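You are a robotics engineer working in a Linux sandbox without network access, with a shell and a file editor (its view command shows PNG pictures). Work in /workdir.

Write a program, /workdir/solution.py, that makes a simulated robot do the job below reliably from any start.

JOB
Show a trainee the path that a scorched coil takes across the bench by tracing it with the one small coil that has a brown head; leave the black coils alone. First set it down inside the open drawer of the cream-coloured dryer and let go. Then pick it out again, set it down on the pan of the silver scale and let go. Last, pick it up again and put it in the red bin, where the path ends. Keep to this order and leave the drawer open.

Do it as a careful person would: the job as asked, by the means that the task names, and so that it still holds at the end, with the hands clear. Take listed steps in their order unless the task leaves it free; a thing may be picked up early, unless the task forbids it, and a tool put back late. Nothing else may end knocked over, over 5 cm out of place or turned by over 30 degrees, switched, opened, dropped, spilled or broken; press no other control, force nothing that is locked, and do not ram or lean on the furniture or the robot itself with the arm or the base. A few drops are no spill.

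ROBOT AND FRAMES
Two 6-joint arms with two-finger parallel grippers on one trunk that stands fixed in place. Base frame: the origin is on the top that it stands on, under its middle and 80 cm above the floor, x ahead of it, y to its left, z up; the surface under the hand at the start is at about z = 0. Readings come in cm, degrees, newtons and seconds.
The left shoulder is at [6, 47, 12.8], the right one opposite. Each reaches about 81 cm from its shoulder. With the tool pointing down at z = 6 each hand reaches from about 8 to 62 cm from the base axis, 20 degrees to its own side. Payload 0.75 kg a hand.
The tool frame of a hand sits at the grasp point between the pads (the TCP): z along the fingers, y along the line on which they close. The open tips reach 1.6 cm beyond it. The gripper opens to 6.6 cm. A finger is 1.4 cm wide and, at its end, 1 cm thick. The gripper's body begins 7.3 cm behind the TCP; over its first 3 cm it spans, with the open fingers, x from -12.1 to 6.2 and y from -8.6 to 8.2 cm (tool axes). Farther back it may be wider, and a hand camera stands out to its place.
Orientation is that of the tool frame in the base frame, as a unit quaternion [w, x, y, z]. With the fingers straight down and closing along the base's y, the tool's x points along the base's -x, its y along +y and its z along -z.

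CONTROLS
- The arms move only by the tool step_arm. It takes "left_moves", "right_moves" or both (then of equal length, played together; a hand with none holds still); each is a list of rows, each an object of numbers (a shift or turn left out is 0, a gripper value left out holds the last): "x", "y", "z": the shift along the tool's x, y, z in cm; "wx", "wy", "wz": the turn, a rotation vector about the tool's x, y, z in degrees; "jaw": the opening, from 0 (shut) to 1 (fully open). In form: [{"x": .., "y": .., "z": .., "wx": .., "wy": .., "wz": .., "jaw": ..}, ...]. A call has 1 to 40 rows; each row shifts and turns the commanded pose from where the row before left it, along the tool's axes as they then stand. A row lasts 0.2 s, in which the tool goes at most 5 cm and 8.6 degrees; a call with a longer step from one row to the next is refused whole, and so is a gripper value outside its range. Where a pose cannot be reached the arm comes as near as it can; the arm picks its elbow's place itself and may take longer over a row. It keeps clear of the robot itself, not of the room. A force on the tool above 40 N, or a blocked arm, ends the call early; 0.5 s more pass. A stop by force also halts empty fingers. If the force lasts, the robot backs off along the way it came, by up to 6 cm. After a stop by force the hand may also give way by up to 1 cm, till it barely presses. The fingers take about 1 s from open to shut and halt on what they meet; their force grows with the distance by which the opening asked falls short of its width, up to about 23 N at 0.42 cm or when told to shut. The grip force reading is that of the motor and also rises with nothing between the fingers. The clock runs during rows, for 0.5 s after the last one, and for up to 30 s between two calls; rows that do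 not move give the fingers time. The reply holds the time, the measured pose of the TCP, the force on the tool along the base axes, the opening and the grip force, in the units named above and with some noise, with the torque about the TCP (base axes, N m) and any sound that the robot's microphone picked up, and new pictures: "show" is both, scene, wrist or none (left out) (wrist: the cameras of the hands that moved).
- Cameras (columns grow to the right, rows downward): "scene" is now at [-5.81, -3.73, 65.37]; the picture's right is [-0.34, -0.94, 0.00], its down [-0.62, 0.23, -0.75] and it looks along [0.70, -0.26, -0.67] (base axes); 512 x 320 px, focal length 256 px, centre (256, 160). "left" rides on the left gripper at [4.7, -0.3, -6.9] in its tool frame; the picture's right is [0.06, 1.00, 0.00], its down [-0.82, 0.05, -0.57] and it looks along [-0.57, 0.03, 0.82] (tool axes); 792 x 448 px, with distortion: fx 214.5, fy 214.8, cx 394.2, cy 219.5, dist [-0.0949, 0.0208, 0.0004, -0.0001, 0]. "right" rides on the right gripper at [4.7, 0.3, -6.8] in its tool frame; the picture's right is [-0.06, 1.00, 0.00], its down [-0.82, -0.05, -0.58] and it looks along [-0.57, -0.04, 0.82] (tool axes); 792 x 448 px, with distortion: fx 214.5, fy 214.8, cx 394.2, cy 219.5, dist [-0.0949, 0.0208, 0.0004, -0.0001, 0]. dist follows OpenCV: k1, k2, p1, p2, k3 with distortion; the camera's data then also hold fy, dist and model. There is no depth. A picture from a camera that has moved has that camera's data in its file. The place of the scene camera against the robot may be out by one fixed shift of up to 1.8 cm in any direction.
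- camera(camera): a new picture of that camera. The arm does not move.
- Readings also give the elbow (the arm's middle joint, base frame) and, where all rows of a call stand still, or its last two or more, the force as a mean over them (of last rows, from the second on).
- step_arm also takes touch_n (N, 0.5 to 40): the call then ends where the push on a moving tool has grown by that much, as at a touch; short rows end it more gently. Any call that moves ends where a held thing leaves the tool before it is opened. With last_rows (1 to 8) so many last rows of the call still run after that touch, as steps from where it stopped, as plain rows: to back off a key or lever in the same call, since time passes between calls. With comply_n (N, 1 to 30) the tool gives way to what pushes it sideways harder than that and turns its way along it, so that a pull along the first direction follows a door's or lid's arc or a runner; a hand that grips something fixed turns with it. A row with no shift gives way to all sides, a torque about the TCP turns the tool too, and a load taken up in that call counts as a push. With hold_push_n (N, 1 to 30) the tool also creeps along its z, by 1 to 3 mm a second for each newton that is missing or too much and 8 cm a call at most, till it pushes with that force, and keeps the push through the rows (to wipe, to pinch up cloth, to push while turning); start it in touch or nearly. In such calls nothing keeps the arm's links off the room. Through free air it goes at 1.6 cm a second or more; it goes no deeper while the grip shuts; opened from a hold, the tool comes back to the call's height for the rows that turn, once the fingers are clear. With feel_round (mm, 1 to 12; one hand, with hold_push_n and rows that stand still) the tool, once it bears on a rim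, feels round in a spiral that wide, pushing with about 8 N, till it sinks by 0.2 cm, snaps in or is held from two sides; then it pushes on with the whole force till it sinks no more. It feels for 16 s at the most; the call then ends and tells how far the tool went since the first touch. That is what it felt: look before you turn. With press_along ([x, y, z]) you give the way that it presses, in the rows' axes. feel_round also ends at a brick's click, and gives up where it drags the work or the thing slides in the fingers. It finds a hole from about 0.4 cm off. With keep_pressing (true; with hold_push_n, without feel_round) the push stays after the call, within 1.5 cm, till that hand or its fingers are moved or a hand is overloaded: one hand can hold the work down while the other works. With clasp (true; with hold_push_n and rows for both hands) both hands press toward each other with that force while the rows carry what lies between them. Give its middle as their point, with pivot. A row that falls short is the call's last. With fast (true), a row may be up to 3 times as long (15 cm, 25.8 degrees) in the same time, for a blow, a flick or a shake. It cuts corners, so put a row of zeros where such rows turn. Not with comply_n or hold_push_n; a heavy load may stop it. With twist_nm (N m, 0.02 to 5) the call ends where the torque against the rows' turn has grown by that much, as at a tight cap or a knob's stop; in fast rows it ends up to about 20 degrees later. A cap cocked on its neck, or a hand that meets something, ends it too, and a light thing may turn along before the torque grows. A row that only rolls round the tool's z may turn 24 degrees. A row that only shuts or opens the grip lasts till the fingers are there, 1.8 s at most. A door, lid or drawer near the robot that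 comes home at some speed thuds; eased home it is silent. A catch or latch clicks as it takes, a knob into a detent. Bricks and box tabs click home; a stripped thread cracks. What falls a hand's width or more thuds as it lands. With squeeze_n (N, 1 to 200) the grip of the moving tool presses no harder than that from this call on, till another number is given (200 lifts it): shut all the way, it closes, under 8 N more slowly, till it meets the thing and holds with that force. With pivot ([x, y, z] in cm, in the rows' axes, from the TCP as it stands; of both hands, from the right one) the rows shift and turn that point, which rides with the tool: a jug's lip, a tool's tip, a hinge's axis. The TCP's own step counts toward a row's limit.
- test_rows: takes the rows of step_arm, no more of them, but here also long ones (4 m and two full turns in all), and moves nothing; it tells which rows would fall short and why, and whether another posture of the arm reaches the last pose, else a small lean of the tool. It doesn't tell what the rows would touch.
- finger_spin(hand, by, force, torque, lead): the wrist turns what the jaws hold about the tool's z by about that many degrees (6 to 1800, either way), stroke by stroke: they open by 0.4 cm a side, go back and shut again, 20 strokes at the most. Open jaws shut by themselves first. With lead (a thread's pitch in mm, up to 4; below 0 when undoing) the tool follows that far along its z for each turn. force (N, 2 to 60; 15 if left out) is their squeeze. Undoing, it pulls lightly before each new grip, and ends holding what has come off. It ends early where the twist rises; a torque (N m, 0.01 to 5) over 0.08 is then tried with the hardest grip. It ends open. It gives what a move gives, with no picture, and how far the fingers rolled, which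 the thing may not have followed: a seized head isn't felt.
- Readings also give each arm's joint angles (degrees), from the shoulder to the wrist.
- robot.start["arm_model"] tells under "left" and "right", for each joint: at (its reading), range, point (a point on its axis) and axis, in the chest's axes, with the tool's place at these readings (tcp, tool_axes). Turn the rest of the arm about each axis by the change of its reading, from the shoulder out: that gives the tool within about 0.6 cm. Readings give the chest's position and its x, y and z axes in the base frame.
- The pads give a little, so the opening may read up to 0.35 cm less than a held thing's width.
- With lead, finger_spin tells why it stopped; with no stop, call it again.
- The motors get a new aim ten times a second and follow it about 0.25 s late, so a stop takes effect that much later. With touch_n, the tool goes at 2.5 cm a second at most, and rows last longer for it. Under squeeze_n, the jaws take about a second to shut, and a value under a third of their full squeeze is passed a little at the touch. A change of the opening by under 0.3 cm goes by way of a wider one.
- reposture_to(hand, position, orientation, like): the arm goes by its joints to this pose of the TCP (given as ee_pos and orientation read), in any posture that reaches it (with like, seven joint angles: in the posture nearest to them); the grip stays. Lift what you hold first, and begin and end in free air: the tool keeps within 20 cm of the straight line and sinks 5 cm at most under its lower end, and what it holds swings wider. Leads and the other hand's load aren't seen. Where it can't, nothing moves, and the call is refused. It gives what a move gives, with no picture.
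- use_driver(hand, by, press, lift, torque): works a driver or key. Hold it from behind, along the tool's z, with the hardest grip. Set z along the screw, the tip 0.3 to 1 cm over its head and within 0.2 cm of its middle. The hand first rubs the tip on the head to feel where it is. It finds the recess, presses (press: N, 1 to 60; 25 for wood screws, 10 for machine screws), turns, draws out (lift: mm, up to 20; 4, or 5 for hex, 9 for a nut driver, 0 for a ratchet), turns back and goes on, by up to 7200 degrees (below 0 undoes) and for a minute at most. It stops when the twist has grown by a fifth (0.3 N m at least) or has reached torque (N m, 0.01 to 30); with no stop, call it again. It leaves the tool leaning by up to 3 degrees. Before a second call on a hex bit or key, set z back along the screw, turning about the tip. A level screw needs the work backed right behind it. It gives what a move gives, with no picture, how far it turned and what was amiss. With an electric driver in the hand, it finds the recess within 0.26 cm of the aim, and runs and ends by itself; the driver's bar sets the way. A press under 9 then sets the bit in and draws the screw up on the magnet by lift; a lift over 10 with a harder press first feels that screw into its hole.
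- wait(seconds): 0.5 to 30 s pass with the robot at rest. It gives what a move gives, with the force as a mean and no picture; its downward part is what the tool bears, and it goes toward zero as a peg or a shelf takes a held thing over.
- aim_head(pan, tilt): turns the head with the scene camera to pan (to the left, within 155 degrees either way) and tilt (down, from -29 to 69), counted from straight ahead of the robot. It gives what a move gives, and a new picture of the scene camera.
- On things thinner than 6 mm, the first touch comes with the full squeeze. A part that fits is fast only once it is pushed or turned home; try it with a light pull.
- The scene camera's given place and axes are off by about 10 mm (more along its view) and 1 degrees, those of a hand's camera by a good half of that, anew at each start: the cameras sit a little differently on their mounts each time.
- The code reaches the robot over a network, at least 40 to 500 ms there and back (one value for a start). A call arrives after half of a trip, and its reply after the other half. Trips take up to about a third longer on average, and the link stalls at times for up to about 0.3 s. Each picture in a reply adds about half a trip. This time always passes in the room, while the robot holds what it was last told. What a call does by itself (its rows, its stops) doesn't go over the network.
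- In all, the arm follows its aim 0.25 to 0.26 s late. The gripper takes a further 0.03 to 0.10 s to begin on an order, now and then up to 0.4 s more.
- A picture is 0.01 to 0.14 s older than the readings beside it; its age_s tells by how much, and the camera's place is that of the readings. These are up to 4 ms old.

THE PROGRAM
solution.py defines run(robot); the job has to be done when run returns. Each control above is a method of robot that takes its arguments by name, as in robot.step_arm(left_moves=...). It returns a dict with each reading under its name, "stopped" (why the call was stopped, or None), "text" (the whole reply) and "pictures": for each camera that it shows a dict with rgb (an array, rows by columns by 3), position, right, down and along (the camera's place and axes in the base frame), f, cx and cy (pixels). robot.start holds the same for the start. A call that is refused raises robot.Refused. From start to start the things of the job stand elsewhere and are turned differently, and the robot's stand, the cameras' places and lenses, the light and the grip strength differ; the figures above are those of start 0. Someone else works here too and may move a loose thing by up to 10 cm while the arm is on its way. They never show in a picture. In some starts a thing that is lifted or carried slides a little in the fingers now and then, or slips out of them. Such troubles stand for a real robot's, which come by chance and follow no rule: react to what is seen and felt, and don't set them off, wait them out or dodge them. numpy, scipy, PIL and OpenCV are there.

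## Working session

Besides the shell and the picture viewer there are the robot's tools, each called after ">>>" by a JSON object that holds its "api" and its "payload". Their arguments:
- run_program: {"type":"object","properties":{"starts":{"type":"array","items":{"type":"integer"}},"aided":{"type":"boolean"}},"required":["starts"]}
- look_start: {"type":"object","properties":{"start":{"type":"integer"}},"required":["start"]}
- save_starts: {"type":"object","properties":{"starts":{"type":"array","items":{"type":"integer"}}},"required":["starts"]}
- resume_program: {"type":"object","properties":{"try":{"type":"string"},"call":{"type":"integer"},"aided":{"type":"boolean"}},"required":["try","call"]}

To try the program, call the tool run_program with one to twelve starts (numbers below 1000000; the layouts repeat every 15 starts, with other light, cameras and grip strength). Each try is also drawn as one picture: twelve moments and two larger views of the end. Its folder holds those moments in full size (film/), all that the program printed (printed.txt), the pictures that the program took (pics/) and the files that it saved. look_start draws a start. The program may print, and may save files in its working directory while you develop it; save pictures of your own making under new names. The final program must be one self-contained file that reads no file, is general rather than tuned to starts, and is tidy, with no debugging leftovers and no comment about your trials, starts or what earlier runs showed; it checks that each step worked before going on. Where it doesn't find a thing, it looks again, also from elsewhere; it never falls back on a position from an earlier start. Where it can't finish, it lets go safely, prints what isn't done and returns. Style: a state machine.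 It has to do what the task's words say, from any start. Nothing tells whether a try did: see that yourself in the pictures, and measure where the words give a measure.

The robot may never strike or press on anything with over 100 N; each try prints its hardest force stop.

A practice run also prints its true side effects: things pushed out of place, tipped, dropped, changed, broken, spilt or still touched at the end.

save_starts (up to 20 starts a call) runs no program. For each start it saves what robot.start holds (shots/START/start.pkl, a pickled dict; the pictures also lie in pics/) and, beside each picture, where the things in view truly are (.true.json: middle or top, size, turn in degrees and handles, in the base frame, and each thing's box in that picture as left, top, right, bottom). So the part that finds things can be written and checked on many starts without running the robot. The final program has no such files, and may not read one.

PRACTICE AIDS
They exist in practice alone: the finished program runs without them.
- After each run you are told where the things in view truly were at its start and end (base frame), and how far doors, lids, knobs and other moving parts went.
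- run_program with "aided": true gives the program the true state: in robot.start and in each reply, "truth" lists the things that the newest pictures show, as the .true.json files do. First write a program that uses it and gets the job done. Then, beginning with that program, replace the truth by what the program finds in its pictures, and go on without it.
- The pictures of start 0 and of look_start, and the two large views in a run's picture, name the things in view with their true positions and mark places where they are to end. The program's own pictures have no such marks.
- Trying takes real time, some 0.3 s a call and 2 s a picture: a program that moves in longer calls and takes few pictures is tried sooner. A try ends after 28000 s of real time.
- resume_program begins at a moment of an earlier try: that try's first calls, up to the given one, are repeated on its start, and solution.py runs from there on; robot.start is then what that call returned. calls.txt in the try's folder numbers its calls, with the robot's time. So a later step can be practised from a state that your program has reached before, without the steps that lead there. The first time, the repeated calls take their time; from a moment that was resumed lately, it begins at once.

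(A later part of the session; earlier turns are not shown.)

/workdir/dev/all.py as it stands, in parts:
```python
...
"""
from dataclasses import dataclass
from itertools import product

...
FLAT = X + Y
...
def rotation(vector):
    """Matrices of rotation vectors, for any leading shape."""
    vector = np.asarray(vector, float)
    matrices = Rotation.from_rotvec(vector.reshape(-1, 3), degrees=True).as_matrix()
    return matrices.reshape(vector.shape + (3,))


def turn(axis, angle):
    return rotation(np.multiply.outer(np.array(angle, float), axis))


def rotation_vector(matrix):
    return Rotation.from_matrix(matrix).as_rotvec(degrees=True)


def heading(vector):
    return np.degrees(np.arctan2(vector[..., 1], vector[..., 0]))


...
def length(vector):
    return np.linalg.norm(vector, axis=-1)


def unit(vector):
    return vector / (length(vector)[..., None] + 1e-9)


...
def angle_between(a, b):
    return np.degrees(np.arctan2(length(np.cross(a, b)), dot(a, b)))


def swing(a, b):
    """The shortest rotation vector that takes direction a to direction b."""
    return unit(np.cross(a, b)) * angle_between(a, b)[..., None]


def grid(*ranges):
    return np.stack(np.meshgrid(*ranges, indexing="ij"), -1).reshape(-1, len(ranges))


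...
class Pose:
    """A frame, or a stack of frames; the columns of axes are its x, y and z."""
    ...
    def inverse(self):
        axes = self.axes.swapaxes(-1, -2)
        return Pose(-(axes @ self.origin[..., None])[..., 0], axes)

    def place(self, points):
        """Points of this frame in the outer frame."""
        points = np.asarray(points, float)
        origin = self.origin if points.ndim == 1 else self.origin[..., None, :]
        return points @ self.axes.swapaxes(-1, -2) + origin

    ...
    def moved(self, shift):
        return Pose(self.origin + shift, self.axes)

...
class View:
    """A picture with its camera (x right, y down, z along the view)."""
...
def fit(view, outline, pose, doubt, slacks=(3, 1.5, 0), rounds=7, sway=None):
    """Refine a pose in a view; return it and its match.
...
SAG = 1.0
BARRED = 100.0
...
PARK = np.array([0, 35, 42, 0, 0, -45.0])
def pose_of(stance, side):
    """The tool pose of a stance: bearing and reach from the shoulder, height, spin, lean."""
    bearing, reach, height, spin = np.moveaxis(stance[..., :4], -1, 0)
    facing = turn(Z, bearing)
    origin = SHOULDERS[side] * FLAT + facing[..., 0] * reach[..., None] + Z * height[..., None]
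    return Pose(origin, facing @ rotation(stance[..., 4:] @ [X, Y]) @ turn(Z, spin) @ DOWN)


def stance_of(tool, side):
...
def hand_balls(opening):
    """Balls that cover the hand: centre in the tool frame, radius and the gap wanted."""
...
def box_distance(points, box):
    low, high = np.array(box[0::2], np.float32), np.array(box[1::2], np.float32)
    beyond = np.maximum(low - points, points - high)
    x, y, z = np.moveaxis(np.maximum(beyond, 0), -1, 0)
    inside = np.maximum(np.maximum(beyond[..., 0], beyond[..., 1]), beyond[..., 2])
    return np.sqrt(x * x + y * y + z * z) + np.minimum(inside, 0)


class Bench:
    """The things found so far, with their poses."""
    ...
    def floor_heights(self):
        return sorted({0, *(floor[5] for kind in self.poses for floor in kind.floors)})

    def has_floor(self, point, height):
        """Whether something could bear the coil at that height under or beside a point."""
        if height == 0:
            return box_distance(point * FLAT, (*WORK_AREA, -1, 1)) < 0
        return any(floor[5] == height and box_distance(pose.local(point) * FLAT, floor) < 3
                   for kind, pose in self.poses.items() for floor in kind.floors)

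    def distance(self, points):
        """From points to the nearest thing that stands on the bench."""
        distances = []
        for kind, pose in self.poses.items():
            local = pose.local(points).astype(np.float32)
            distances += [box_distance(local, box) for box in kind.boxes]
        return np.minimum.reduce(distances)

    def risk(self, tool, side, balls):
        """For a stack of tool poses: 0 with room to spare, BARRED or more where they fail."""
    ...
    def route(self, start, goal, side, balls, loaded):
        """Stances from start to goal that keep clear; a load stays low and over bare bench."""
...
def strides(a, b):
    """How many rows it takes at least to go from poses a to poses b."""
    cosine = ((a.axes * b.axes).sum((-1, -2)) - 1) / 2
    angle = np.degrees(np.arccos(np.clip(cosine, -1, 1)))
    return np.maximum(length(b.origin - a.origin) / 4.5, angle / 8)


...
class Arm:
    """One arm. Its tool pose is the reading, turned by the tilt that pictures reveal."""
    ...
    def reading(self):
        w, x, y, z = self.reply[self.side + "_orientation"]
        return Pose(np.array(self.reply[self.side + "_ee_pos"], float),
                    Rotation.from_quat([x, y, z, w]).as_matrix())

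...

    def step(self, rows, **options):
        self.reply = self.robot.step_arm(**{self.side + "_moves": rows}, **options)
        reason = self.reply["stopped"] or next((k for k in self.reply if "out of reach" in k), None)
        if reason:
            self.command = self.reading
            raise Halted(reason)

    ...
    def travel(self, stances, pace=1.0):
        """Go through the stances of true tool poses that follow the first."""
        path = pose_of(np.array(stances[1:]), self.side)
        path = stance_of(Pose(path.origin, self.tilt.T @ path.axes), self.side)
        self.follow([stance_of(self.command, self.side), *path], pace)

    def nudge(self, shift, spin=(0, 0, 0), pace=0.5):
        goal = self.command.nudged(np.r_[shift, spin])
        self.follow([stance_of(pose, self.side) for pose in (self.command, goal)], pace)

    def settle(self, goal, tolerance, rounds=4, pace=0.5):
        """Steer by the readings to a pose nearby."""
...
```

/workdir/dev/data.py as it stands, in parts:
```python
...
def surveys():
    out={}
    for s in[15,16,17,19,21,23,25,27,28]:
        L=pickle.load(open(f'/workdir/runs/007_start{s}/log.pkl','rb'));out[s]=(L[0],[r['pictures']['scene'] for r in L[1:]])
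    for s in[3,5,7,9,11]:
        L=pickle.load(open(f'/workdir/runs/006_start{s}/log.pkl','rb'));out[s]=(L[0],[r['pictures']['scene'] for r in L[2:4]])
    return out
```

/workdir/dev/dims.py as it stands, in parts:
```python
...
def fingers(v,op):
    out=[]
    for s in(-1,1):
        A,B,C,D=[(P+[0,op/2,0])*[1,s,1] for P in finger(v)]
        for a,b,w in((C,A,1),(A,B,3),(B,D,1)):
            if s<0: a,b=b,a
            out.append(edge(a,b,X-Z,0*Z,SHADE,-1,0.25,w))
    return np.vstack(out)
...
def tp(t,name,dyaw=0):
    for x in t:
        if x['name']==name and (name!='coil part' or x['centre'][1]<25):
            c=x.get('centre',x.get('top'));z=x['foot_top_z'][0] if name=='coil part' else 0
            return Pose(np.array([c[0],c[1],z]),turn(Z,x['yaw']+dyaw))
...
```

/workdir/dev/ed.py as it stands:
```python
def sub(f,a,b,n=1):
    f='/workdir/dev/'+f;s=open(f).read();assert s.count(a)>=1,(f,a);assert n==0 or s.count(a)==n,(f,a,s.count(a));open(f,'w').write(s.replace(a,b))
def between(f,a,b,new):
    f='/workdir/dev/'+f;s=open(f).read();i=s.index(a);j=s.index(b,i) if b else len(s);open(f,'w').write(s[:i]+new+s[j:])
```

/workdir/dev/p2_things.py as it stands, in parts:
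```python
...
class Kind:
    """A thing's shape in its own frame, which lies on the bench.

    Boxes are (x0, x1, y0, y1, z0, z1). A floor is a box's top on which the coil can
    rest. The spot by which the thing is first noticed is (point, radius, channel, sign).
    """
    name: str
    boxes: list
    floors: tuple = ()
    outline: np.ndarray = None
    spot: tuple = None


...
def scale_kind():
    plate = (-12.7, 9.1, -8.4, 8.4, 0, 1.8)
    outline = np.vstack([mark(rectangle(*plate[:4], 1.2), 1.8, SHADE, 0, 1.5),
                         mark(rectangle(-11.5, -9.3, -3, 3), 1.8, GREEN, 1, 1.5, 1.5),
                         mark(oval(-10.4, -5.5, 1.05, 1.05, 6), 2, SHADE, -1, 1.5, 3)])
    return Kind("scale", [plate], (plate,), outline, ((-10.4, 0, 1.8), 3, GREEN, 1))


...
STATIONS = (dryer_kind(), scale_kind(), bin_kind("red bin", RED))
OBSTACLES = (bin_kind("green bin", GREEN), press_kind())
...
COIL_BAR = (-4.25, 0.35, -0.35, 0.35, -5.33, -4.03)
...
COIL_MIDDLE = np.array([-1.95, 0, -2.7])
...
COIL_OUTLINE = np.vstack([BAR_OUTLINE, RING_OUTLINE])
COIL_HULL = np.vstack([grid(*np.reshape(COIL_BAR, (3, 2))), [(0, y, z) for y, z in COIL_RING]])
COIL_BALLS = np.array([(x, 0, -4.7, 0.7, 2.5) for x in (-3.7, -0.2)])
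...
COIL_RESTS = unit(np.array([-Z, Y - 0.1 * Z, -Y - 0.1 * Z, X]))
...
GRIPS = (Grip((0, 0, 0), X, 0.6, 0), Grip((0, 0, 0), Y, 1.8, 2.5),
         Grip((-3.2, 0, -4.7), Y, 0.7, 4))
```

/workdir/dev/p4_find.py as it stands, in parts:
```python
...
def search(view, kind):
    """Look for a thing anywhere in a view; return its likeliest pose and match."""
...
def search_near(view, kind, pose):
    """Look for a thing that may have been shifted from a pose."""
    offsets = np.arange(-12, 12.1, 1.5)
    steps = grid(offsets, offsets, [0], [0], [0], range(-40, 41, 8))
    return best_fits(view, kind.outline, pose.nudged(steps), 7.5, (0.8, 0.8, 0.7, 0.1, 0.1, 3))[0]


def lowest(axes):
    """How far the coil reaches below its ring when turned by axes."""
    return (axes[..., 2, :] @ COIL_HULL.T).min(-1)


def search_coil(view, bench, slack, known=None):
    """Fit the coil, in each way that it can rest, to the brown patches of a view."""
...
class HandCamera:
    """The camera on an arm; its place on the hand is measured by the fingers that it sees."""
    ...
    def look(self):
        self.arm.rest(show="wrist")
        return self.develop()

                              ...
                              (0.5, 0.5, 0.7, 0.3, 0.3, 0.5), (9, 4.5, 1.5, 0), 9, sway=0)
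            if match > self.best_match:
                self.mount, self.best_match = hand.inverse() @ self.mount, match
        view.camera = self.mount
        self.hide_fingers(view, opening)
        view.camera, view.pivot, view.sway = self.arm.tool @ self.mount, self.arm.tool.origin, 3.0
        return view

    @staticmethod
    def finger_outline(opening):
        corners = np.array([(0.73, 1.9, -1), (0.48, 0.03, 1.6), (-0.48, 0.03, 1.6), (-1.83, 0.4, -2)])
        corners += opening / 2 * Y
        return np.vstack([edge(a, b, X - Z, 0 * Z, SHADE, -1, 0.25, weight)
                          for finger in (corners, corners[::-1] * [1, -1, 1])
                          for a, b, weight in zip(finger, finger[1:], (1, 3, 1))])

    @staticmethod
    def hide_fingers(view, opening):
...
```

```bash
cd /workdir && cat > dev/p5_plan.py <<'E'


# ---------------------------------------------------------------- choosing poses

SIDE = "right"
GRIP_DEPTH = 1.0
HOVER = 5.0
RELEASE_GAP = 2.6


@dataclass(frozen=True)
class Hold:
    """A way to hold the coil: the grip, the coil's pose in the tool frame, the opening before it."""
    grip: Grip
    coil: Pose
    opening: float

    def balls(self):
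        return np.vstack([hand_balls(self.grip.width),
                          np.hstack([self.coil.place(COIL_BALLS[:, :3]), COIL_BALLS[:, 3:]])])

    def pinched(self, coil):
        """This hold on a coil that the pads centre and square as they close on it."""
        axis = coil.axes @ self.grip.axis
        axes = rotation(swing(axis, np.sign(axis[1]) * Y)) @ coil.axes
        point = coil.place(self.grip.point) * (X + Z)
        return replace(self, coil=Pose(point - axes @ self.grip.point, axes))


def backed(tool, distance):
    return tool.moved(-distance * tool.axes[..., 2])


def awkwardness(tools):
    """A mild cost for any tool pose but the one that leans a little away from the shoulder."""
    stance = stance_of(tools, SIDE)
    return (stance[..., 3] / 100) ** 2 + (length(stance[..., 4:] - [0, -25]) / 40) ** 2


def likeness(tools, others):
    return sum(np.exp(-strides(tools, other) / 3) for other in others)


def resting(coil, bench):
    """The coil's pose laid exactly on the nearest floor, in the nearest way of resting."""
    rest = COIL_RESTS[np.argmin(COIL_RESTS @ coil.axes[2])]
    axes = rotation(swing(coil.axes @ rest, -Z)) @ coil.axes
    foot = coil.origin[2] + lowest(coil.axes)
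    floors = [height for height in bench.floor_heights() if bench.has_floor(coil.origin, height)]
    floor = min(floors, key=lambda height: abs(height - foot), default=0)
    return Pose(coil.origin * FLAT + (floor - lowest(axes)) * Z, axes)


def margin(station, coil):
    """How far inside the rim of a station's floor the coil lies, given in the station's frame."""
    return -box_distance(coil.place(COIL_HULL), (*station.floors[0][:4], -99, 99)).max(-1)


def choose_placing(bench, station, hold):
    """The best pose for the held coil on a station, in the station's frame, and its cost."""
    floor, shares = station.floors[0], (-0.25, 0, 0.25)
    rest, tilt, x, y, yaw = grid(range(len(COIL_RESTS)), (0, -25, 25), shares, shares, range(0, 360, 15)).T
    axes = turn(Z, yaw) @ rotation(swing(COIL_RESTS[rest.astype(int)], -Z)) @ turn(hold.grip.axis, tilt)
    origin = np.stack([x * floor[1], y * floor[3], floor[5] - lowest(axes)], -1)
    coils = Pose(origin - (axes @ COIL_MIDDLE) * FLAT, axes)
    tools = bench.poses[station] @ coils @ hold.coil.inverse()
    cost = 2 * rest + np.abs(tilt) / 3 + 3 * np.hypot(x, y) ** 2 + awkwardness(tools)
    cost += 12 * np.clip(1 - margin(station, coils) / 3, 0, 1) ** 2
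    downward = tools.axes[:, 2, 2] < -0.3
    cost = cost[downward] + bench.risk(tools[downward], SIDE, hand_balls(hold.grip.width + RELEASE_GAP))
    return coils[downward][np.argmin(cost)], cost.min()


def choose_hold(bench, coil, station, misses):
    """The best hold for taking the coil from where it rests to a station, and the cost of taking it."""
    options = []
    for grip, sign, pitch, gap in product(GRIPS, (1, -1), range(-30, 61, 10), (3.2, 1.8)):
        across = sign * coil.axes @ grip.axis
        if abs(across[2]) > 0.5:
            continue
        along = turn(across, -pitch) @ unit(across * across[2] - Z)
        tool = Pose(coil.place(grip.point) - GRIP_DEPTH * along,
                    np.array([np.cross(across, along), across, along]).T)
        way = backed(tool, np.array([[0], [HOVER]]))
        way = Pose(way.origin, np.array([tool.axes] * 2))
        cost = bench.risk(way, SIDE, hand_balls(grip.width + gap)).max() + awkwardness(tool)
        cost += grip.cost + 1.5 * (gap < 3) + 4 * likeness(tool, misses)
        options.append((cost, Hold(grip, tool.inverse() @ coil, grip.width + gap)))
    options.sort(key=lambda option: option[0])
    cost, hold = min(options[:24], key=lambda option: option[0] + min(
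        choose_placing(bench, station, option[1])[1], BARRED / 2))
    return hold, cost


def choose_vantage(bench, point, axes, balls, misses):
    """A safe tool pose, turned little from axes, in which the hand's camera sees a point."""
    spin, pitch, back = grid(range(-180, 180, 20), range(-45, 46, 15), (16, 20, 25)).T
    turned = turn(Z, spin) @ axes @ turn(Y, pitch)
    tools = backed(Pose(point - 2.0 * turned[..., 0], turned), back[:, None])
    sight = unit(tools.place([4.7, 0, -6.8]) - point)
    steps = np.arange(1, 16, 0.5)
    free = (bench.distance(point + sight[:, None] * steps[:, None]) / (0.2 * steps)).min(-1)
    cost = (spin / 50) ** 2 + (pitch / 20) ** 2 + back / 8 + 0.5 * awkwardness(tools)
    cost += 3 * np.clip(1 - free, 0, 2) + (sight[:, 2] > 0.94) + 8 * likeness(tools, misses)
    return tools[np.argmin(cost + bench.risk(tools.moved(-SAG * Z), SIDE, balls))]
E
cat > dev/p6_job.py <<'E'


# ---------------------------------------------------------------- the job

HEAD_AIMS = ((-30, 55), (10, 55), (-65, 62), (-10, 40), (45, 62))
PARK_BEARINGS = (0, -25, 25)
SQUEEZE = 15
SURE_OF_COIL = 0.44
SURE_OF_THING = 0.40
VISITS_PER_LEG = 10


class Job:
    """The state machine: each state is a method that returns the next state, or None at the end."""

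    def __init__(self, robot):
        self.robot = robot
        self.arm = Arm(robot, SIDE)
        self.camera = HandCamera(self.arm)
        self.bench = Bench()
        self.leg = 0              # how many stations are done
        self.coil = None          # where the coil was last seen resting
        self.hold = None          # how it lies in the hand while it is held
        self.released = False     # whether it was let go on purpose since it was last picked up
        self.leads = []           # poses at which to look for it
        self.misses = []          # tool poses from which a look or a grasp failed
        self.surveys = 0
        self.visits = Counter()

    def run(self):
        state = self.clear_view
        while state:
            self.visits[self.leg, state] += 1
            if self.visits[self.leg, state] > VISITS_PER_LEG:
                state = self.give_up
            try:
                state = state()
            except (Halted, self.robot.Refused) as reason:
                print("A move ended early:", reason)
                state = self.recover

    # ------------------------------------------------------------ states

    def clear_view(self):
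        """Raise the hands out of the head camera's view of the bench."""
        other = Arm(self.robot, "left")
        for arm in (other, self.arm):
            if arm.tool.origin[1] < 30:
                start = stance_of(arm.tool, arm.side)
                raised = np.r_[start[0], min(start[1], 45), PARK[2] + 4, start[3], PARK[4:]]
                arm.travel([start, raised, PARK])
        return self.survey

    def park(self):
        """Move the hand aside for another survey, each time to another side."""
        if self.surveys > 2 * len(PARK_BEARINGS):
            return self.give_up
        self.move_to(pose_of(np.r_[PARK_BEARINGS[self.surveys % len(PARK_BEARINGS)], PARK[1:]], SIDE))
        return self.survey

    def survey(self):
        """Find the things on the bench, and leads to the coil, with the head camera."""
        aims = HEAD_AIMS if self.surveys else HEAD_AIMS[:2]
        self.surveys += 1
        views = [View(self.robot.aim_head(pan=pan, tilt=tilt)["pictures"]["scene"]) for pan, tilt in aims]
        for kind in STATIONS + OBSTACLES:
            pose, match = max((search(view, kind) for view in views), key=lambda found: found[1])
            if match > SURE_OF_THING:
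                self.bench.poses[kind] = pose
        if not all(station in self.bench.poses for station in STATIONS):
            return self.park
        if self.hold:
            return self.carry
        fits = [found for view in views for found in search_coil(view, self.bench, 1.5)]
        self.leads = []
        for pose, _ in sorted(fits, key=lambda found: -found[1]):
            if len(self.leads) < 3 and all(length(pose.origin - lead.origin) > 6 for lead in self.leads):
                self.leads.append(pose)
        if self.coil:
            self.leads += [self.upright_at(self.bench.poses[station].origin) for station in STATIONS]
        return self.find_coil

    def find_coil(self):
        """Follow the leads with the hand's camera until it sees the coil."""
        while self.leads:
            lead = resting(self.leads.pop(0), self.bench)
            hold, _ = choose_hold(self.bench, lead, self.station, [])
            axes = self.arm.tool.axes if self.released else (lead @ hold.coil.inverse()).axes
            tried = []
            while len(tried) < 2:
                tried.append(choose_vantage(self.bench, lead.place(COIL_MIDDLE - Z), axes, self.balls(), tried))
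                self.move_to(tried[-1])
                view = self.camera.look()
                if self.sight_coil(view, lead):
                    self.refit(self.station, view)
                    return self.check
        return self.park

    def check(self):
        """Count a station as done if the coil has been set down on it."""
        coil = self.bench.poses[self.station].inverse() @ self.coil
        above_floor = coil.origin[2] + lowest(coil.axes) - self.station.floors[0][5]
        arrived = margin(self.station, coil) > -0.5 and abs(above_floor) < 1.5
        if arrived and (self.released or self.station is STATIONS[-1]):
            print("The coil is on its place at the", self.station.name)
            self.leg, self.misses = self.leg + 1, []
        self.released = False
        return self.approach if self.leg < len(STATIONS) else self.finish

    def approach(self):
        """Choose a hold and bring the open fingers round the coil, steering by sight."""
        planned = self.coil
        hold, cost = choose_hold(self.bench, resting(planned, self.bench), self.station, self.misses)
        if cost >= BARRED:
            print("There is no room for the hand at the coil")
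            return self.look_again(planned)
        self.arm.grip(hold.opening)
        self.move_to(backed(self.coil @ hold.coil.inverse(), HOVER + 2))
        for back, tolerance in ((HOVER, 0.6), (1.5, 0.3), (0, 0.3)):
            if not self.sight_coil(self.camera.look(), self.coil):
                self.misses.append(self.arm.tool)
                return self.look_again(planned)
            if strides(self.coil, planned) > 2.5 or length(self.coil.origin - planned.origin) > 3:
                self.withdraw()
                return self.approach
            self.arm.settle(backed(self.coil @ hold.coil.inverse(), back), tolerance, rounds=2)
        self.chosen = hold
        return self.grasp

    def grasp(self):
        """Close on the coil, lift it and make sure that it came along."""
        if not self.sight_coil(self.camera.look(), self.coil):
            return self.look_again(self.coil)
        hold = self.chosen.pinched(self.arm.tool.inverse() @ self.coil)
        if length(hold.coil.origin - self.chosen.coil.origin) > 1.5:
            return self.look_again(self.coil)
        self.arm.grip(0, squeeze_n=SQUEEZE)
        self.hold = hold
        if self.holding():
            self.arm.nudge(5 * Z)
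        if self.holding():
            return self.carry
        self.misses.append(self.arm.tool)
        return self.lost

    def carry(self):
        """Take the coil to where the hand's camera sees the station, and measure both afresh."""
        tried = []
        for _ in range(4):
            before = self.bench.poses[self.station]
            placing, _ = choose_placing(self.bench, self.station, self.hold)
            axes = (before @ placing @ self.hold.coil.inverse()).axes
            point = before.origin + (self.station.floors[0][5] + 1) * Z
            vantage = choose_vantage(self.bench, point, axes, self.balls(), tried)
            self.move_to(vantage)
            view = self.camera.look()
            if not self.holding():
                return self.lost
            self.measure_hold(view)
            if not self.locate(self.station, view):
                tried.append(vantage)
            elif length(self.bench.poses[self.station].origin - before.origin) < 5:
                return self.set_down
        return self.park

    def set_down(self):
        """Lower the coil onto the station until it rests there, and let go."""
        placing, cost = choose_placing(self.bench, self.station, self.hold)
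        if cost >= BARRED:
            print("The", self.station.name, "is out of the hand's reach")
            return self.give_up
        before = self.bench.poses[self.station] @ placing
        self.move_to((before @ self.hold.coil.inverse()).moved(6 * Z))
        view = self.camera.look()
        if not self.holding():
            return self.lost
        self.measure_hold(view)
        if not self.refit(self.station, view):
            return self.carry
        coil = self.bench.poses[self.station] @ placing
        if length(coil.origin - before.origin) > 3:
            return self.carry
        if not self.lower(coil @ self.hold.coil.inverse()):
            self.arm.nudge(8 * Z)
            return self.carry
        self.let_go()
        return self.find_coil

    def lost(self):
        """The hand is empty: look for the coil under it."""
        print("The coil is not in the hand")
        self.hold = None
        self.arm.grip(4)
        self.leads = [self.upright_at(self.arm.tool.origin), self.coil]
        self.withdraw()
        return self.find_coil

    def recover(self):
        """Go on after a move that ended early."""
        if self.hold and not self.holding():
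            return self.lost
        self.misses.append(self.arm.tool)
        self.arm.nudge(5 * Z)
        if self.hold:
            return self.carry
        return self.look_again(self.coil) if self.coil else self.park

    def finish(self):
        self.arm.nudge(8 * Z)
        print("The path is traced")

    def give_up(self):
        """Put the coil back where it was picked up, clear the hand and say what is left."""
        with suppress(Halted, self.robot.Refused):
            if self.hold:
                tool = self.coil @ self.hold.coil.inverse()
                self.move_to(tool.moved(6 * Z))
                self.lower(tool)
        with suppress(Halted, self.robot.Refused):
            self.arm.grip(4)
            self.withdraw()
        print("Not done:", ", ".join("the coil to the " + station.name for station in STATIONS[self.leg:]))

    # ------------------------------------------------------------ seeing

    @property
    def station(self):
        return STATIONS[self.leg]

    def upright_at(self, point):
        """An upright coil on the highest floor under a point."""
        floor = max(height for height in self.bench.floor_heights()
                    if height == 0 or self.bench.distance(point * FLAT + (height - 0.1) * Z) < 0)
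        return Pose(point * FLAT + (floor - COIL_BAR[4]) * Z, np.eye(3))

    def sight_coil(self, view, guess):
        fits = search_coil(view, self.bench, 4.5, guess)
        if fits and fits[0][1] > SURE_OF_COIL:
            self.coil = fits[0][0]
            return True
        return False

    def look_again(self, lead):
        self.withdraw()
        self.leads.insert(0, lead)
        return self.find_coil

    def locate(self, station, view):
        """Find a station anew, and let its level stance correct the tilt of the hand."""
        pose, match = search_near(view, station, self.bench.poses[station])
        if match < SURE_OF_THING:
            return False
        self.bench.poses[station] = self.arm.level(pose)
        return True

    def refit(self, station, view):
        """Follow a station that should still stand where it was."""
        pose, match = fit(view, station.outline, self.bench.poses[station],
                          (0.6, 0.6, 0.5, 0.1, 0.1, 2), (9, 4, 1.5, 0), sway=1.5)
        if match > SURE_OF_THING:
            self.bench.poses[station] = pose
        return match > SURE_OF_THING

    def measure_hold(self, view):
        """Follow the coil if it has slid in the fingers."""
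        view = self.camera.in_tool_frame(view)
        coil, match = fit(view, COIL_OUTLINE, self.hold.coil, (0.4, 0.05, 0.5, 1, 8, 1), (9, 4, 1.5, 0), sway=0)
        if match > SURE_OF_COIL:
            self.hold = replace(self.hold, coil=coil)

    def holding(self):
        return self.hold.grip.width - 0.45 < self.arm.opening < self.hold.grip.width + 0.5

    # ------------------------------------------------------------ handling

    def balls(self):
        return self.hold.balls() if self.hold else hand_balls(self.arm.opening)

    def move_to(self, goal):
        loaded = self.hold is not None
        self.arm.travel(self.bench.route(self.arm.tool, goal, SIDE, self.balls(), loaded), 0.7 if loaded else 1)

    def withdraw(self):
        """Draw the fingers back and up, clear of the coil."""
        self.arm.nudge(3 * Z - 4 * self.arm.tool.axes[:, 2])

    def lower(self, goal):
        """Lower the hand in small steps until the coil rests; False if it does so at a wrong height."""
        self.arm.settle(goal.moved(3.5 * Z), 0.4, rounds=2)
        self.arm.nudge(goal.origin + 1.5 * Z - self.arm.tool.origin)
        lags, forces = [], []
        while (gap := self.arm.tool.origin[2] - goal.origin[2]) > -2:
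            self.arm.nudge(-0.3 * Z)
            lags.append(self.arm.reading.origin[2] - self.arm.command.origin[2])
            forces.append(self.arm.reply[SIDE + "_contact_force"][2])
            stall, push = lags[-1] - min(lags[-4:]), forces[-1] - min(forces[-4:])
            if gap < 0.9 and (stall > 0.55 or stall > 0.22 and push > 2):
                return True
            if stall > 0.7 and push > 5 or lags[-1] - min(lags) > 2:
                return gap < 1.5
        return False

    def let_go(self):
        coil = self.arm.tool @ self.hold.coil
        self.arm.grip(self.hold.grip.width + RELEASE_GAP)
        self.hold, self.released, self.leads = None, True, [coil]
        self.withdraw()


def run(robot):
    Job(robot).run()
E
PYTHONPATH=dev python - <<'E'
from ed import *
sub('dev/p1_core.py','from dataclasses import dataclass\n','from collections import Counter\nfrom contextlib import suppress\nfrom copy import copy\nfrom dataclasses import dataclass, replace\n')
sub('dev/p2_things.py','''    plate = (-12.7, 9.1, -8.4, 8.4, 0, 1.8)
''','''    pan, plate = (-7, 7, -7.3, 7.3, 0, 1.8), (-12.7, 9.1, -8.4, 8.4, 0, 1.8)
''')
sub('dev/p2_things.py','[plate], (plate,)','[plate], (pan, plate)')
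sub('dev/p2_things.py','''A floor is a box's top on which the coil can
    rest. The spot''','''A floor is a box's top on which the coil can
    rest; the first is where it is to be set down. The spot''')
sub('dev/p3_arm.py','''    def step(self, rows, **options):''','''    def level(self, pose):
        """Correct the tilt by a thing that truly stands level; return its corrected pose."""
        correction = rotation(swing(pose.axes[:, 2], Z))
        self.tilt = correction @ self.tilt
        pivot = self.tool.origin
        return Pose(pivot + correction @ (pose.origin - pivot), correction @ pose.axes)

    def step(self, rows, **options):''')
sub('dev/p4_find.py','''    @staticmethod
    def finger_outline''','''    def in_tool_frame(self, view):
        view = copy(view)
        view.camera, view.pivot = self.mount, np.zeros(3)
        return view

    @staticmethod
    def finger_outline''')
E
cat > dev/p9_dev.py <<'E'


# ---- development wrapper
import pickle, time as _time
np.set_printoptions(precision=1, suppress=True, linewidth=170)
_EV = []
def _f(p):
    return f"{p.origin} yaw {heading(p.axes[:,0]):.0f} tilt {angle_between(p.axes[:,2],Z):.0f}"
def _truth(job):
    for t in job.arm.reply.get('truth', []):
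        if t['name'] == 'coil part' and t['centre'][2] < 25 and t['centre'][1] < 30: return f"TRUE {t['centre']} {t['yaw']} {t.get('tilt')}"
    return ''
def _rec(job, what, **kw):
    r = job.arm.reply
    _EV.append(dict(what=what, reply=r, tilt=job.arm.tilt.copy(), mount=(job.camera.mount.origin, job.camera.mount.axes),
        bench={k.name: (p.origin, p.axes) for k, p in job.bench.poses.items()}, **kw))
_LOG = []
def say(*a):
    _LOG.append(' '.join(str(x) for x in a))
def _wrap():
    for name in 'clear_view park survey find_coil check approach grasp carry set_down lost recover finish give_up'.split():
        def make(f, name):
            def g(self):
                say(f"== {name} leg {self.leg} t {self.arm.reply['time']} stance {stance_of(self.arm.tool,SIDE)} op {self.arm.opening} {_truth(self)}")
                _SEQ.append(name); _JOB[:] = [self]
                return f(self)
            g.__name__ = name
            return g
        setattr(Job, name, make(getattr(Job, name), name))
    G = globals()
    def spy(name, show):
        f = G[name]
        def g(*a, **k):
            r = f(*a, **k); show(r, *a, **k); return r
        G[name] = g
    def coil(r, view, bench, slack, known=None):
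        say('  search_coil', [f"{m:.2f}" for _, m in r], _f(r[0][0]) if r else '', r[0][0].place(COIL_MIDDLE+[0,0,.7]) if r else '', _truth(_JOB[0]) if slack > 2 else '')
        if slack > 2: _rec(_JOB[0], 'coil', known=known and (known.origin, known.axes), fits=[(p.origin, p.axes, m) for p, m in r])
    spy('search_coil', coil)
    spy('search', lambda r, view, kind: say('  search', kind.name, f"{r[1]:.2f}", r[0] and _f(r[0])))
    spy('choose_vantage', lambda r, *a: say('  vantage', stance_of(r, SIDE)))
    def hold(r, bench, coil, station, misses):
        p, c = choose_placing(bench, station, r[0])
        say('  hold', r[0].grip.width, r[0].opening, f"cost {r[1]:.1f}", stance_of(coil @ r[0].coil.inverse(), SIDE), f"-> {c:.1f}", stance_of(bench.poses[station] @ p @ r[0].coil.inverse(), SIDE))
    spy('choose_hold', hold)
    for name in ('locate', 'refit'):
        def make(f, name):
            def g(self, station, view):
                before = self.bench.poses[station]; _rec(self, name, station=station.name); e = _EV[-1]
                r = f(self, station, view); p = _LAST['near' if name == 'locate' else 'fit']; e['fit'] = (p[0].origin, p[0].axes, p[1])
                say(f"  {name} {station.name} {r} {p[1]:.2f} {_f(p[0])} was {_f(before)} tilt {rotation_vector(self.arm.tilt)}"); return r
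            return g
        setattr(Job, name, make(getattr(Job, name), name))
    spy('search_near', lambda r, *a, **k: _LAST.__setitem__('near', r))
    spy('fit', lambda r, *a, **k: _LAST.__setitem__('fit', r))
    mh = Job.measure_hold
    def measure(self, view):
        b = self.hold.coil; mh(self, view); p = _LAST['fit']
        _rec(self, 'held', known=(b.origin, b.axes), fit=(p[0].origin, p[0].axes, p[1]))
        say(f"  held {p[1]:.2f} {p[0].origin} was {b.origin} turn {rotation_vector(p[0].axes @ b.axes.T)} now {_f(self.arm.tool @ self.hold.coil)}", _truth(self))
    Job.measure_hold = measure
    st = Arm.step
    def step(self, rows, **o):
        try: st(self, rows, **o)
        finally: say(f"      step n={len(rows)} t {self.reply['time']} at {self.reading.origin} err {np.round(self.reading.origin-self.command.origin,2).tolist()} rot {rotation_vector(self.reading.axes@self.command.axes.T)} F {self.reply[self.side+'_contact_force']} op {self.opening}", self.reply['stopped'] or '', [v for k, v in self.reply.items() if 'sound' in k or 'heard' in k] or '')
    Arm.step = step
_SEQ, _JOB, _LAST = [], [], {}
_wrap()
def run(robot):
    t0 = _time.time(); job = Job(robot); heads = []
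    aim = robot.aim_head
    class Proxy:
        def __getattr__(s, k): return getattr(robot, k)
        def aim_head(s, **k):
            r = aim(**k); heads.append(r); return r
    job.robot = Proxy()
    try: job.run()
    finally:
        print(' '.join(s[:4] for s in _SEQ), f"| {job.arm.reply['time']} s, real {_time.time()-t0:.0f}")
        open('trace.txt', 'w').write('\n'.join(_LOG))
        pickle.dump(dict(start=robot.start, heads=heads, events=_EV), open('log.pkl', 'wb'))
E
cat > mk.sh <<'E'
#!/bin/bash
# ./mk.sh -> dev/all.py only; ./mk.sh dev -> solution with wrapper; ./mk.sh final -> clean solution
cd /workdir/dev && cat p1_core.py p2_things.py p3_arm.py p4_find.py p5_plan.py p6_job.py > all.py
[ "$1" = dev ] && cat all.py p9_dev.py > ../solution.py
[ "$1" = final ] && cp all.py ../solution.py
true
E
./mk.sh dev; python -c "import solution"; cat > t16.py <<'E'
import sys,time;sys.path.insert(0,'dev')
from data import *
from dims import tp
from all import *
np.set_printoptions(precision=0)
for s in range(14):
    S=pickle.load(open(f'shots/{s}/start.pkl','rb'))
    T=None
    for k,(st,_) in surveys().items():
        if k%15==s: T=st['truth']
    B=Bench();B.poses.update(zip(STATIONS,[tp(T,'dryer drawer tray',90),tp(T,'parts scale pan',90),tp(T,'reject bin')]))
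    coil=tp(T,'coil part')
    if coil is None or None in B.poses.values(): print(s,'missing');continue
    coil=coil@Pose(np.array([1.95,0,5.33]),np.eye(3))
    for st in STATIONS:
        t0=time.time();h,c=choose_hold(B,resting(coil,B),st,[]);p,c2=choose_placing(B,st,h)
        g=coil@h.coil.inverse();coil=B.poses[st]@p;pl=coil@h.coil.inverse()
        v=choose_vantage(B,B.poses[st].origin+(st.floors[0][5]+1)*Z,pl.axes,h.balls(),[])
        t1=time.time();r=B.route(g.moved(4*Z),v,SIDE,h.balls(),True)
        print(s,st.name[:5],h.grip.width,f'{h.opening:.1f} {c:.1f}',stance_of(g,SIDE),f'-> {c2:.1f}',stance_of(pl,SIDE),'van',stance_of(v,SIDE),'top',r[:,2].max().round(),r[2:4,1],f'{t1-t0:.1f} {time.time()-t1:.1f}')
E
python t16.py
```

```text
0 dryer 0.6 3.8 0.8 [ 49.  36.   6. -66. -18.  -8.] -> 0.0 [ -0.  29.   9.   0.   0. -20.] van [ -5.  25.  20.   5.   2. -20.] top 20.0 [32. 30.] 1.3 0.2
0 scale 0.6 3.8 0.0 [ -0.  29.   9.   0.   0. -20.] -> 0.0 [ 23.  58.   8.   7.   2. -20.] van [ 21.  55.  19.   9.   3. -20.] top 26.0 [38. 38.] 1.3 0.2
0 red b 0.6 3.8 0.0 [ 23.  58.   8.   7.   2. -20.] -> 0.1 [ 51.  62.   7.   6.   2. -20.] van [ 49.  59.  17.   8.   3. -20.] top 17.0 [59. 59.] 1.5 0.2
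1 dryer 0.6 3.8 0.6 [101.  18.   6.  55.   8.  -6.] -> 0.2 [ -8.  29.   9.  -7.  -1. -10.] van [ -2.  24.  19. -13.  -6. -24.] top 19.0 [18. 24.] 1.4 0.2
1 scale 0.6 3.8 0.0 [ -8.  28.   9.  -7.  -3. -20.] -> 0.0 [ 35.  34.   8.  -5.  -2. -20.] van [ 39.  31.  19.  -9.  -3. -20.] top 19.0 [30. 30.] 1.3 0.2
1 red b 0.6 3.8 0.0 [ 35.  34.   8.  -5.  -2. -20.] -> 0.0 [ 65.  42.   7.  -7.  -2. -20.] van [ 68.  39.  17. -10.  -3. -20.] top 17.0 [36. 37.] 1.5 0.2
2 dryer 0.6 3.8 0.9 [104.  18.   6.  65.  18.  -9.] -> 0.0 [ -8.  28.   9.  -7.  -3. -20.] van [ -2.  26.  20. -13.  -4. -20.] top 20.0 [18. 26.] 1.4 0.2
2 scale 0.6 3.8 0.0 [ -8.  28.   9.  -7.  -3. -20.] -> 0.0 [ 31.  39.   8.  -1.  -0. -20.] van [ 34.  35.  19.  -4.  -1. -20.] top 19.0 [31. 33.] 1.5 0.2
2 red b 0.6 3.8 0.0 [ 31.  38.   8.  -1.  -0. -30.] -> 0.0 [ 74.  35.   7.   1.   0. -30.] van [ 78.  29.  16.  -3.  -1. -30.] top 16.0 [35. 33.] 1.3 0.2
3 dryer 0.6 3.8 0.6 [ 45.  43.   6. -55. -16. -12.] -> 0.0 [ -0.  29.   9.   0.   0. -20.] van [ -5.  25.  20.   5.   2. -20.] top 20.0 [36. 32.] 1.5 0.2
3 scale 0.6 3.8 0.0 [ -0.  29.   9.   0.   0. -20.] -> 0.0 [ 25.  55.   8.   5.   2. -20.] van [ 22.  52.  19.   8.   3. -20.] top 19.0 [30. 30.] 1.3 0.2
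3 red b 0.6 3.8 0.2 [ 25.  55.   8.   5.   3. -30.] -> 1.0 [ 52.  65.   7.   9.   5. -30.] van [ 50.  62.  16.  11.   6. -29.] top 16.0 [58. 59.] 1.4 0.2
4 dryer 0.6 3.8 0.4 [ 89.  32.   6. -47. -15. -14.] -> 0.0 [ 28.  31.   9.   2.   1. -20.] van [ 23.  28.  20.   7.   2. -20.] top 20.0 [22. 22.] 2.0 0.3
4 scale 0.6 3.8 0.0 [ 28.  31.   9.   2.   1. -20.] -> 0.0 [ 56.  45.   8.   4.   1. -20.] van [ 53.  42.  19.   7.   2. -20.] top 19.0 [36. 38.] 1.4 0.2
4 red b 0.6 3.8 0.0 [ 56.  45.   8.   4.   2. -30.] -> 0.4 [ 89.  63.   7.  24.  12. -27.] van [ 85.  59.  16.  28.  14. -27.] top 16.0 [50. 53.] 1.7 0.3
5 dryer 0.6 3.8 1.2 [ 39.  21.   6. -83. -20.  -3.] -> 0.0 [-10.  30.   9.  -5.  -2. -20.] van [-13.  26.  20.  -2.  -1. -20.] top 20.0 [21. 26.] 1.7 0.2
5 scale 0.6 3.8 0.0 [-10.  30.   9.  -5.  -2. -20.] -> 0.0 [ 39.  44.   8.   6.   2. -20.] van [ 36.  41.  19.   9.   3. -20.] top 19.0 [34. 36.] 1.7 0.2
5 red b 0.6 3.8 0.0 [ 39.  44.   8.   6.   2. -20.] -> 0.0 [ 76.  48.   7.   6.   2. -20.] van [ 73.  45.  17.   9.   3. -20.] top 17.0 [44. 44.] 1.6 0.2
6 dryer 0.6 3.8 0.6 [44. 21.  6. 39.  0.  0.] -> 0.5 [ -7.  28.   9. -38.   0.   0.] van [ -1.  27.  20. -44. -10. -11.] top 20.0 [30. 30.] 1.6 0.3
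6 scale 0.6 3.8 0.3 [ -7.  28.   9. -38. -12. -16.] -> 0.3 [ 22.  54.   8. -37. -12. -16.] van [ 25.  52.  19. -40. -13. -15.] top 19.0 [30. 30.] 1.3 0.2
6 red b 0.6 3.8 0.4 [ 22.  53.   8. -37. -18. -24.] -> 0.0 [ 39.  63.   7.   2.   1. -30.] van [ 41.  57.  16.   0.   0. -30.] top 16.0 [55. 55.] 1.9 0.3
7 dryer 0.6 3.8 0.2 [ 91.  25.   6. -31. -10. -17.] -> 0.0 [ -0.  29.   9.   0.   0. -20.] van [ -5.  25.  20.   5.   2. -20.] top 20.0 [25. 25.] 2.0 0.2
7 scale 0.6 3.8 0.0 [ -0.  29.   9.   0.   0. -20.] -> 0.0 [ 42.  46.   8.   3.   1. -20.] van [ 39.  43.  19.   6.   2. -20.] top 19.0 [34. 37.] 1.7 0.2
7 red b 0.6 3.8 0.0 [ 42.  46.   8.   3.   1. -20.] -> 0.4 [ 59.  56.   7.  32.  11. -17.] van [ 56.  54.  17.  35.  12. -16.] top 17.0 [49. 51.] 1.6 0.2
8 dryer 0.6 3.8 1.2 [ 81.  27.   6. -88. -10.  -0.] -> 0.2 [ -0.  28.   9.  15.   3. -10.] van [ -8.  24.  19.  23.  10. -23.] top 19.0 [26. 26.] 1.6 0.2
8 scale 0.6 3.8 0.1 [ -0.  28.   9.  15.   5. -19.] -> 0.0 [ 36.  39.   8.  -6.  -2. -20.] van [ 34.  36.  19.  -4.  -1. -20.] top 19.0 [31. 33.] 1.6 0.2
8 red b 0.6 3.8 0.0 [ 36.  39.   8.  -6.  -2. -20.] -> 0.6 [ 75.  55.   7. -41. -13. -15.] van [ 76.  51.  17. -42. -13. -15.] top 17.0 [44. 46.] 1.7 0.2
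9 dryer 0.6 3.8 0.9 [ 38.  32.   6. -69. -19.  -7.] -> 0.0 [ -8.  28.   9.  -7.  -3. -20.] van [ -2.  26.  20. -13.  -4. -20.] top 20.0 [29. 28.] 1.9 0.2
9 scale 0.6 3.8 0.0 [ -8.  28.   9.  -7.  -3. -20.] -> 0.3 [ 21.  56.   8. -36. -12. -16.] van [ 24.  55.  19. -39. -13. -16.] top 19.0 [30. 30.] 1.5 0.2
9 red b 0.6 3.8 0.5 [ 21.  56.   8. -36. -23. -32.] -> 0.7 [ 42.  70.   6.  -4.  -3. -40.] van [ 43.  63.  15.  15.  10. -39.] top 15.0 [59. 60.] 1.7 0.2
10 dryer 0.6 3.8 1.6 [ 87.  39.   6. -51. -31. -25.] -> 0.4 [ 20.  32.   9.  25.  17. -36.] van [ 20.  27.  19.  25.  10. -23.] top 19.0 [22. 22.] 2.1 0.3
10 scale 0.6 3.8 0.1 [ 21.  32.   9.  24.   8. -18.] -> 0.0 [ 59.  41.   8.   1.   0. -20.] van [ 62.  38.  19.  -2.  -1. -20.] top 19.0 [34. 36.] 2.2 0.3
10 red b 0.6 3.8 0.0 [ 59.  41.   8.   1.   0. -20.] -> 0.0 [ 82.  60.   7.  -6.  -2. -20.] van [ 84.  57.  17.  -8.  -3. -20.] top 17.0 [47. 51.] 2.0 0.2
11 dryer 0.6 3.8 0.8 [ 30.  24.   6. -15.  -3. -10.] -> 0.1 [-17.  30.   9.   2.   0. -10.] van [-13.  25.  19.  -2.  -1. -25.] top 19.0 [24. 25.] 1.9 0.2
11 scale 0.6 3.8 0.0 [-17.  30.   9.   2.   1. -20.] -> 0.3 [ 20.  44.   8. -35. -11. -16.] van [ 24.  43.  19. -39. -13. -16.] top 19.0 [30. 30.] 1.7 0.2
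11 red b 0.6 3.8 0.3 [ 20.  44.   8. -35. -11. -16.] -> 0.1 [ 46.  60.   7. -22.  -8. -18.] van [ 50.  58.  17. -26.  -9. -18.] top 17.0 [50. 52.] 1.9 0.2
12 dryer 0.6 3.8 2.7 [  81.   14.    6. -108.  -19.    6.] -> 0.0 [ -8.  28.   9.  -7.  -3. -20.] van [ -2.  26.  20. -13.  -4. -20.] top 20.0 [14. 26.] 1.6 0.2
12 scale 0.6 3.8 0.0 [ -8.  28.   9.  -7.  -3. -20.] -> 0.0 [ 42.  30.   8.   3.   1. -20.] van [ 46.  27.  19.  -1.  -0. -20.] top 19.0 [28. 27.] 1.2 0.2
12 red b 0.6 3.8 0.0 [ 42.  30.   8.   3.   1. -20.] -> 0.5 [ 78.  53.   7.  37.  12. -16.] van [ 78.  49.  17.  37.  12. -16.] top 17.0 [38. 42.] 1.4 0.2
13 dryer 0.6 3.8 0.1 [ 79.  18.   6.  -3.  -1. -10.] -> 0.2 [ -0.  28.   9.  15.   3. -10.] van [ -8.  24.  19.  23.  10. -23.] top 19.0 [18. 24.] 1.6 0.2
13 scale 0.6 3.8 0.1 [ -0.  28.   9.  15.   5. -19.] -> 0.0 [ 43.  33.   8.   2.   1. -20.] van [ 39.  30.  19.   6.   2. -20.] top 19.0 [29. 29.] 1.3 0.2
13 red b 0.6 3.8 0.0 [ 43.  33.   8.   2.   1. -20.] -> 0.3 [ 68.  45.   7. -35. -12. -16.] van [ 69.  41.  17. -36. -12. -16.] top 17.0 [36. 38.] 1.3 0.2Traceback (most recent call last):
  File "<stdin>", line 2, in <module>
  File "/workdir/dev/ed.py", line 2, in sub
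    f='/workdir/dev/'+f;s=open(f).read();assert s.count(a)>=1,(f,a);assert n==0 or s.count(a)==n,(f,a,s.count(a));open(f,'w').write(s.replace(a,b))
                          ~~~~^^^
FileNotFoundError: [Errno 2] No such file or directory: '/workdir/dev/dev/p1_core.py'
```

```bash
cd /workdir && PYTHONPATH=dev python - <<'E'
from ed import *
sub('p1_core.py','from dataclasses import dataclass\n','from collections import Counter\nfrom contextlib import suppress\nfrom copy import copy\nfrom dataclasses import dataclass, replace\n')
sub('p2_things.py','''    plate = (-12.7, 9.1, -8.4, 8.4, 0, 1.8)
''','''    pan, plate = (-7, 7, -7.3, 7.3, 0, 1.8), (-12.7, 9.1, -8.4, 8.4, 0, 1.8)
''')
sub('p2_things.py','[plate], (plate,)','[plate], (pan, plate)')
sub('p2_things.py','''A floor is a box's top on which the coil can
    rest. The spot''','''A floor is a box's top on which the coil can
    rest; the first is where it is to be set down. The spot''')
sub('p3_arm.py','''    def step(self, rows, **options):''','''    def level(self, pose):
        """Correct the tilt by a thing that truly stands level; return its corrected pose."""
        correction = rotation(swing(pose.axes[:, 2], Z))
        self.tilt = correction @ self.tilt
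        pivot = self.tool.origin
        return Pose(pivot + correction @ (pose.origin - pivot), correction @ pose.axes)

    def step(self, rows, **options):''')
sub('p4_find.py','''    @staticmethod
    def finger_outline''','''    def in_tool_frame(self, view):
        view = copy(view)
        view.camera, view.pivot = self.mount, np.zeros(3)
        return view

    @staticmethod
    def finger_outline''')
E
./mk.sh dev; python -c "import solution"
```

```text
(no output)
```

>>> {"api": "run_program", "payload": {"starts": [0], "aided": true}}

```text
start 0: the program ran to its end; ended at 179 s after 67 calls; force stops 0; side effects: none; picture: runs/008_start0/film.png
truly, at the start (base frame, cm): coil part middle [29.2, -22.0, 3.4], turned 73.0 degrees; dryer drawer tray top [35.0, -49.0, 3.0], turned -90.0 degrees; parts scale pan top [60.6, -25.5, 1.8], turned -90.0 degrees; reject bin middle [46.9, 0.5, 2.5], turned -138.0 degrees; coil part middle [38.4, 48.8, 14.2], turned -92.0 degrees; coil part middle [47.2, 48.6, 14.2], turned -91.0 degrees; coil part middle [47.1, 42.5, 14.2], turned -91.0 degrees; coil part middle [47.3, 54.7, 14.2], turned -91.0 degrees; coil part middle [29.5, 42.9, 14.2], turned -91.0 degrees; coil part middle [38.2, 36.6, 14.2], turned -91.0 degrees; coil part middle [29.7, 55.0, 14.2], turned -91.0 degrees; coil part middle [38.7, 61.0, 14.2], turned -91.0 degrees; coil part middle [47.0, 36.5, 14.2], turned -91.0 degrees; dryer power switch middle [48.0, -40.5, 15.6], turned to 0.0 degrees (shut 0.0, open 90.0); coil part middle [29.8, 61.2, 14.2], turned -90.0 degrees; rework tray middle [45.0, 48.5, 6.0], turned -91.0 degrees
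truly, at the end (base frame, cm): coil part middle [28.5, -23.3, 3.4], turned 72.0 degrees; parts scale pan top [60.6, -25.5, 1.8], turned -90.0 degrees; reject bin middle [46.9, 0.5, 2.5], turned -138.0 degrees; coil part middle [38.4, 48.8, 14.2], turned -92.0 degrees; coil part middle [47.2, 48.6, 14.2], turned -91.0 degrees; coil part middle [47.1, 42.5, 14.2], turned -91.0 degrees; coil part middle [47.3, 54.7, 14.2], turned -91.0 degrees; coil part middle [29.5, 42.9, 14.2], turned -91.0 degrees; coil part middle [38.2, 36.6, 14.2], turned -91.0 degrees; coil part middle [29.7, 55.0, 14.2], turned -91.0 degrees; coil part middle [38.7, 61.0, 14.2], turned -91.0 degrees; coil part middle [47.0, 36.5, 14.2], turned -91.0 degrees; coil part middle [47.4, 60.9, 14.2], turned -91.0 degrees; coil part middle [29.8, 61.2, 14.2], turned -90.0 degrees; rework tray middle [45.0, 48.5, 6.0], turned -91.0 degrees; parts scale tare button middle [50.2, -31.0, 1.9], slid to -0.0 (shut 0.0, open 0.2)
truly, parts that move: dryer power switch turns from 0 (shut) to 90 (open) degrees: 0 at the start, 0 to 0 on the way, 0 at the end; dryer heat switch turns from 0 (shut) to 90 (open) degrees: 0 at the start, 0 to 0 on the way, 0 at the end; dryer drawer slides from 0 (shut) to 160 (open) mm: 160 at the start, 160 to 160 on the way, 160 at the end; parts scale tare button slides from 0 (shut) to 2 (open) mm: -0 at the start, -0 to -0 on the way, -0 at the end
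Not done: the coil to the dryer's drawer, the coil to the scale, the coil to the red bin
clea surv find chec appr gras carr set_ carr set_ carr set_ carr set_ carr set_ carr set_ carr set_ carr set_ carr set_ carr set_ give | 179.1 s, real 388
```

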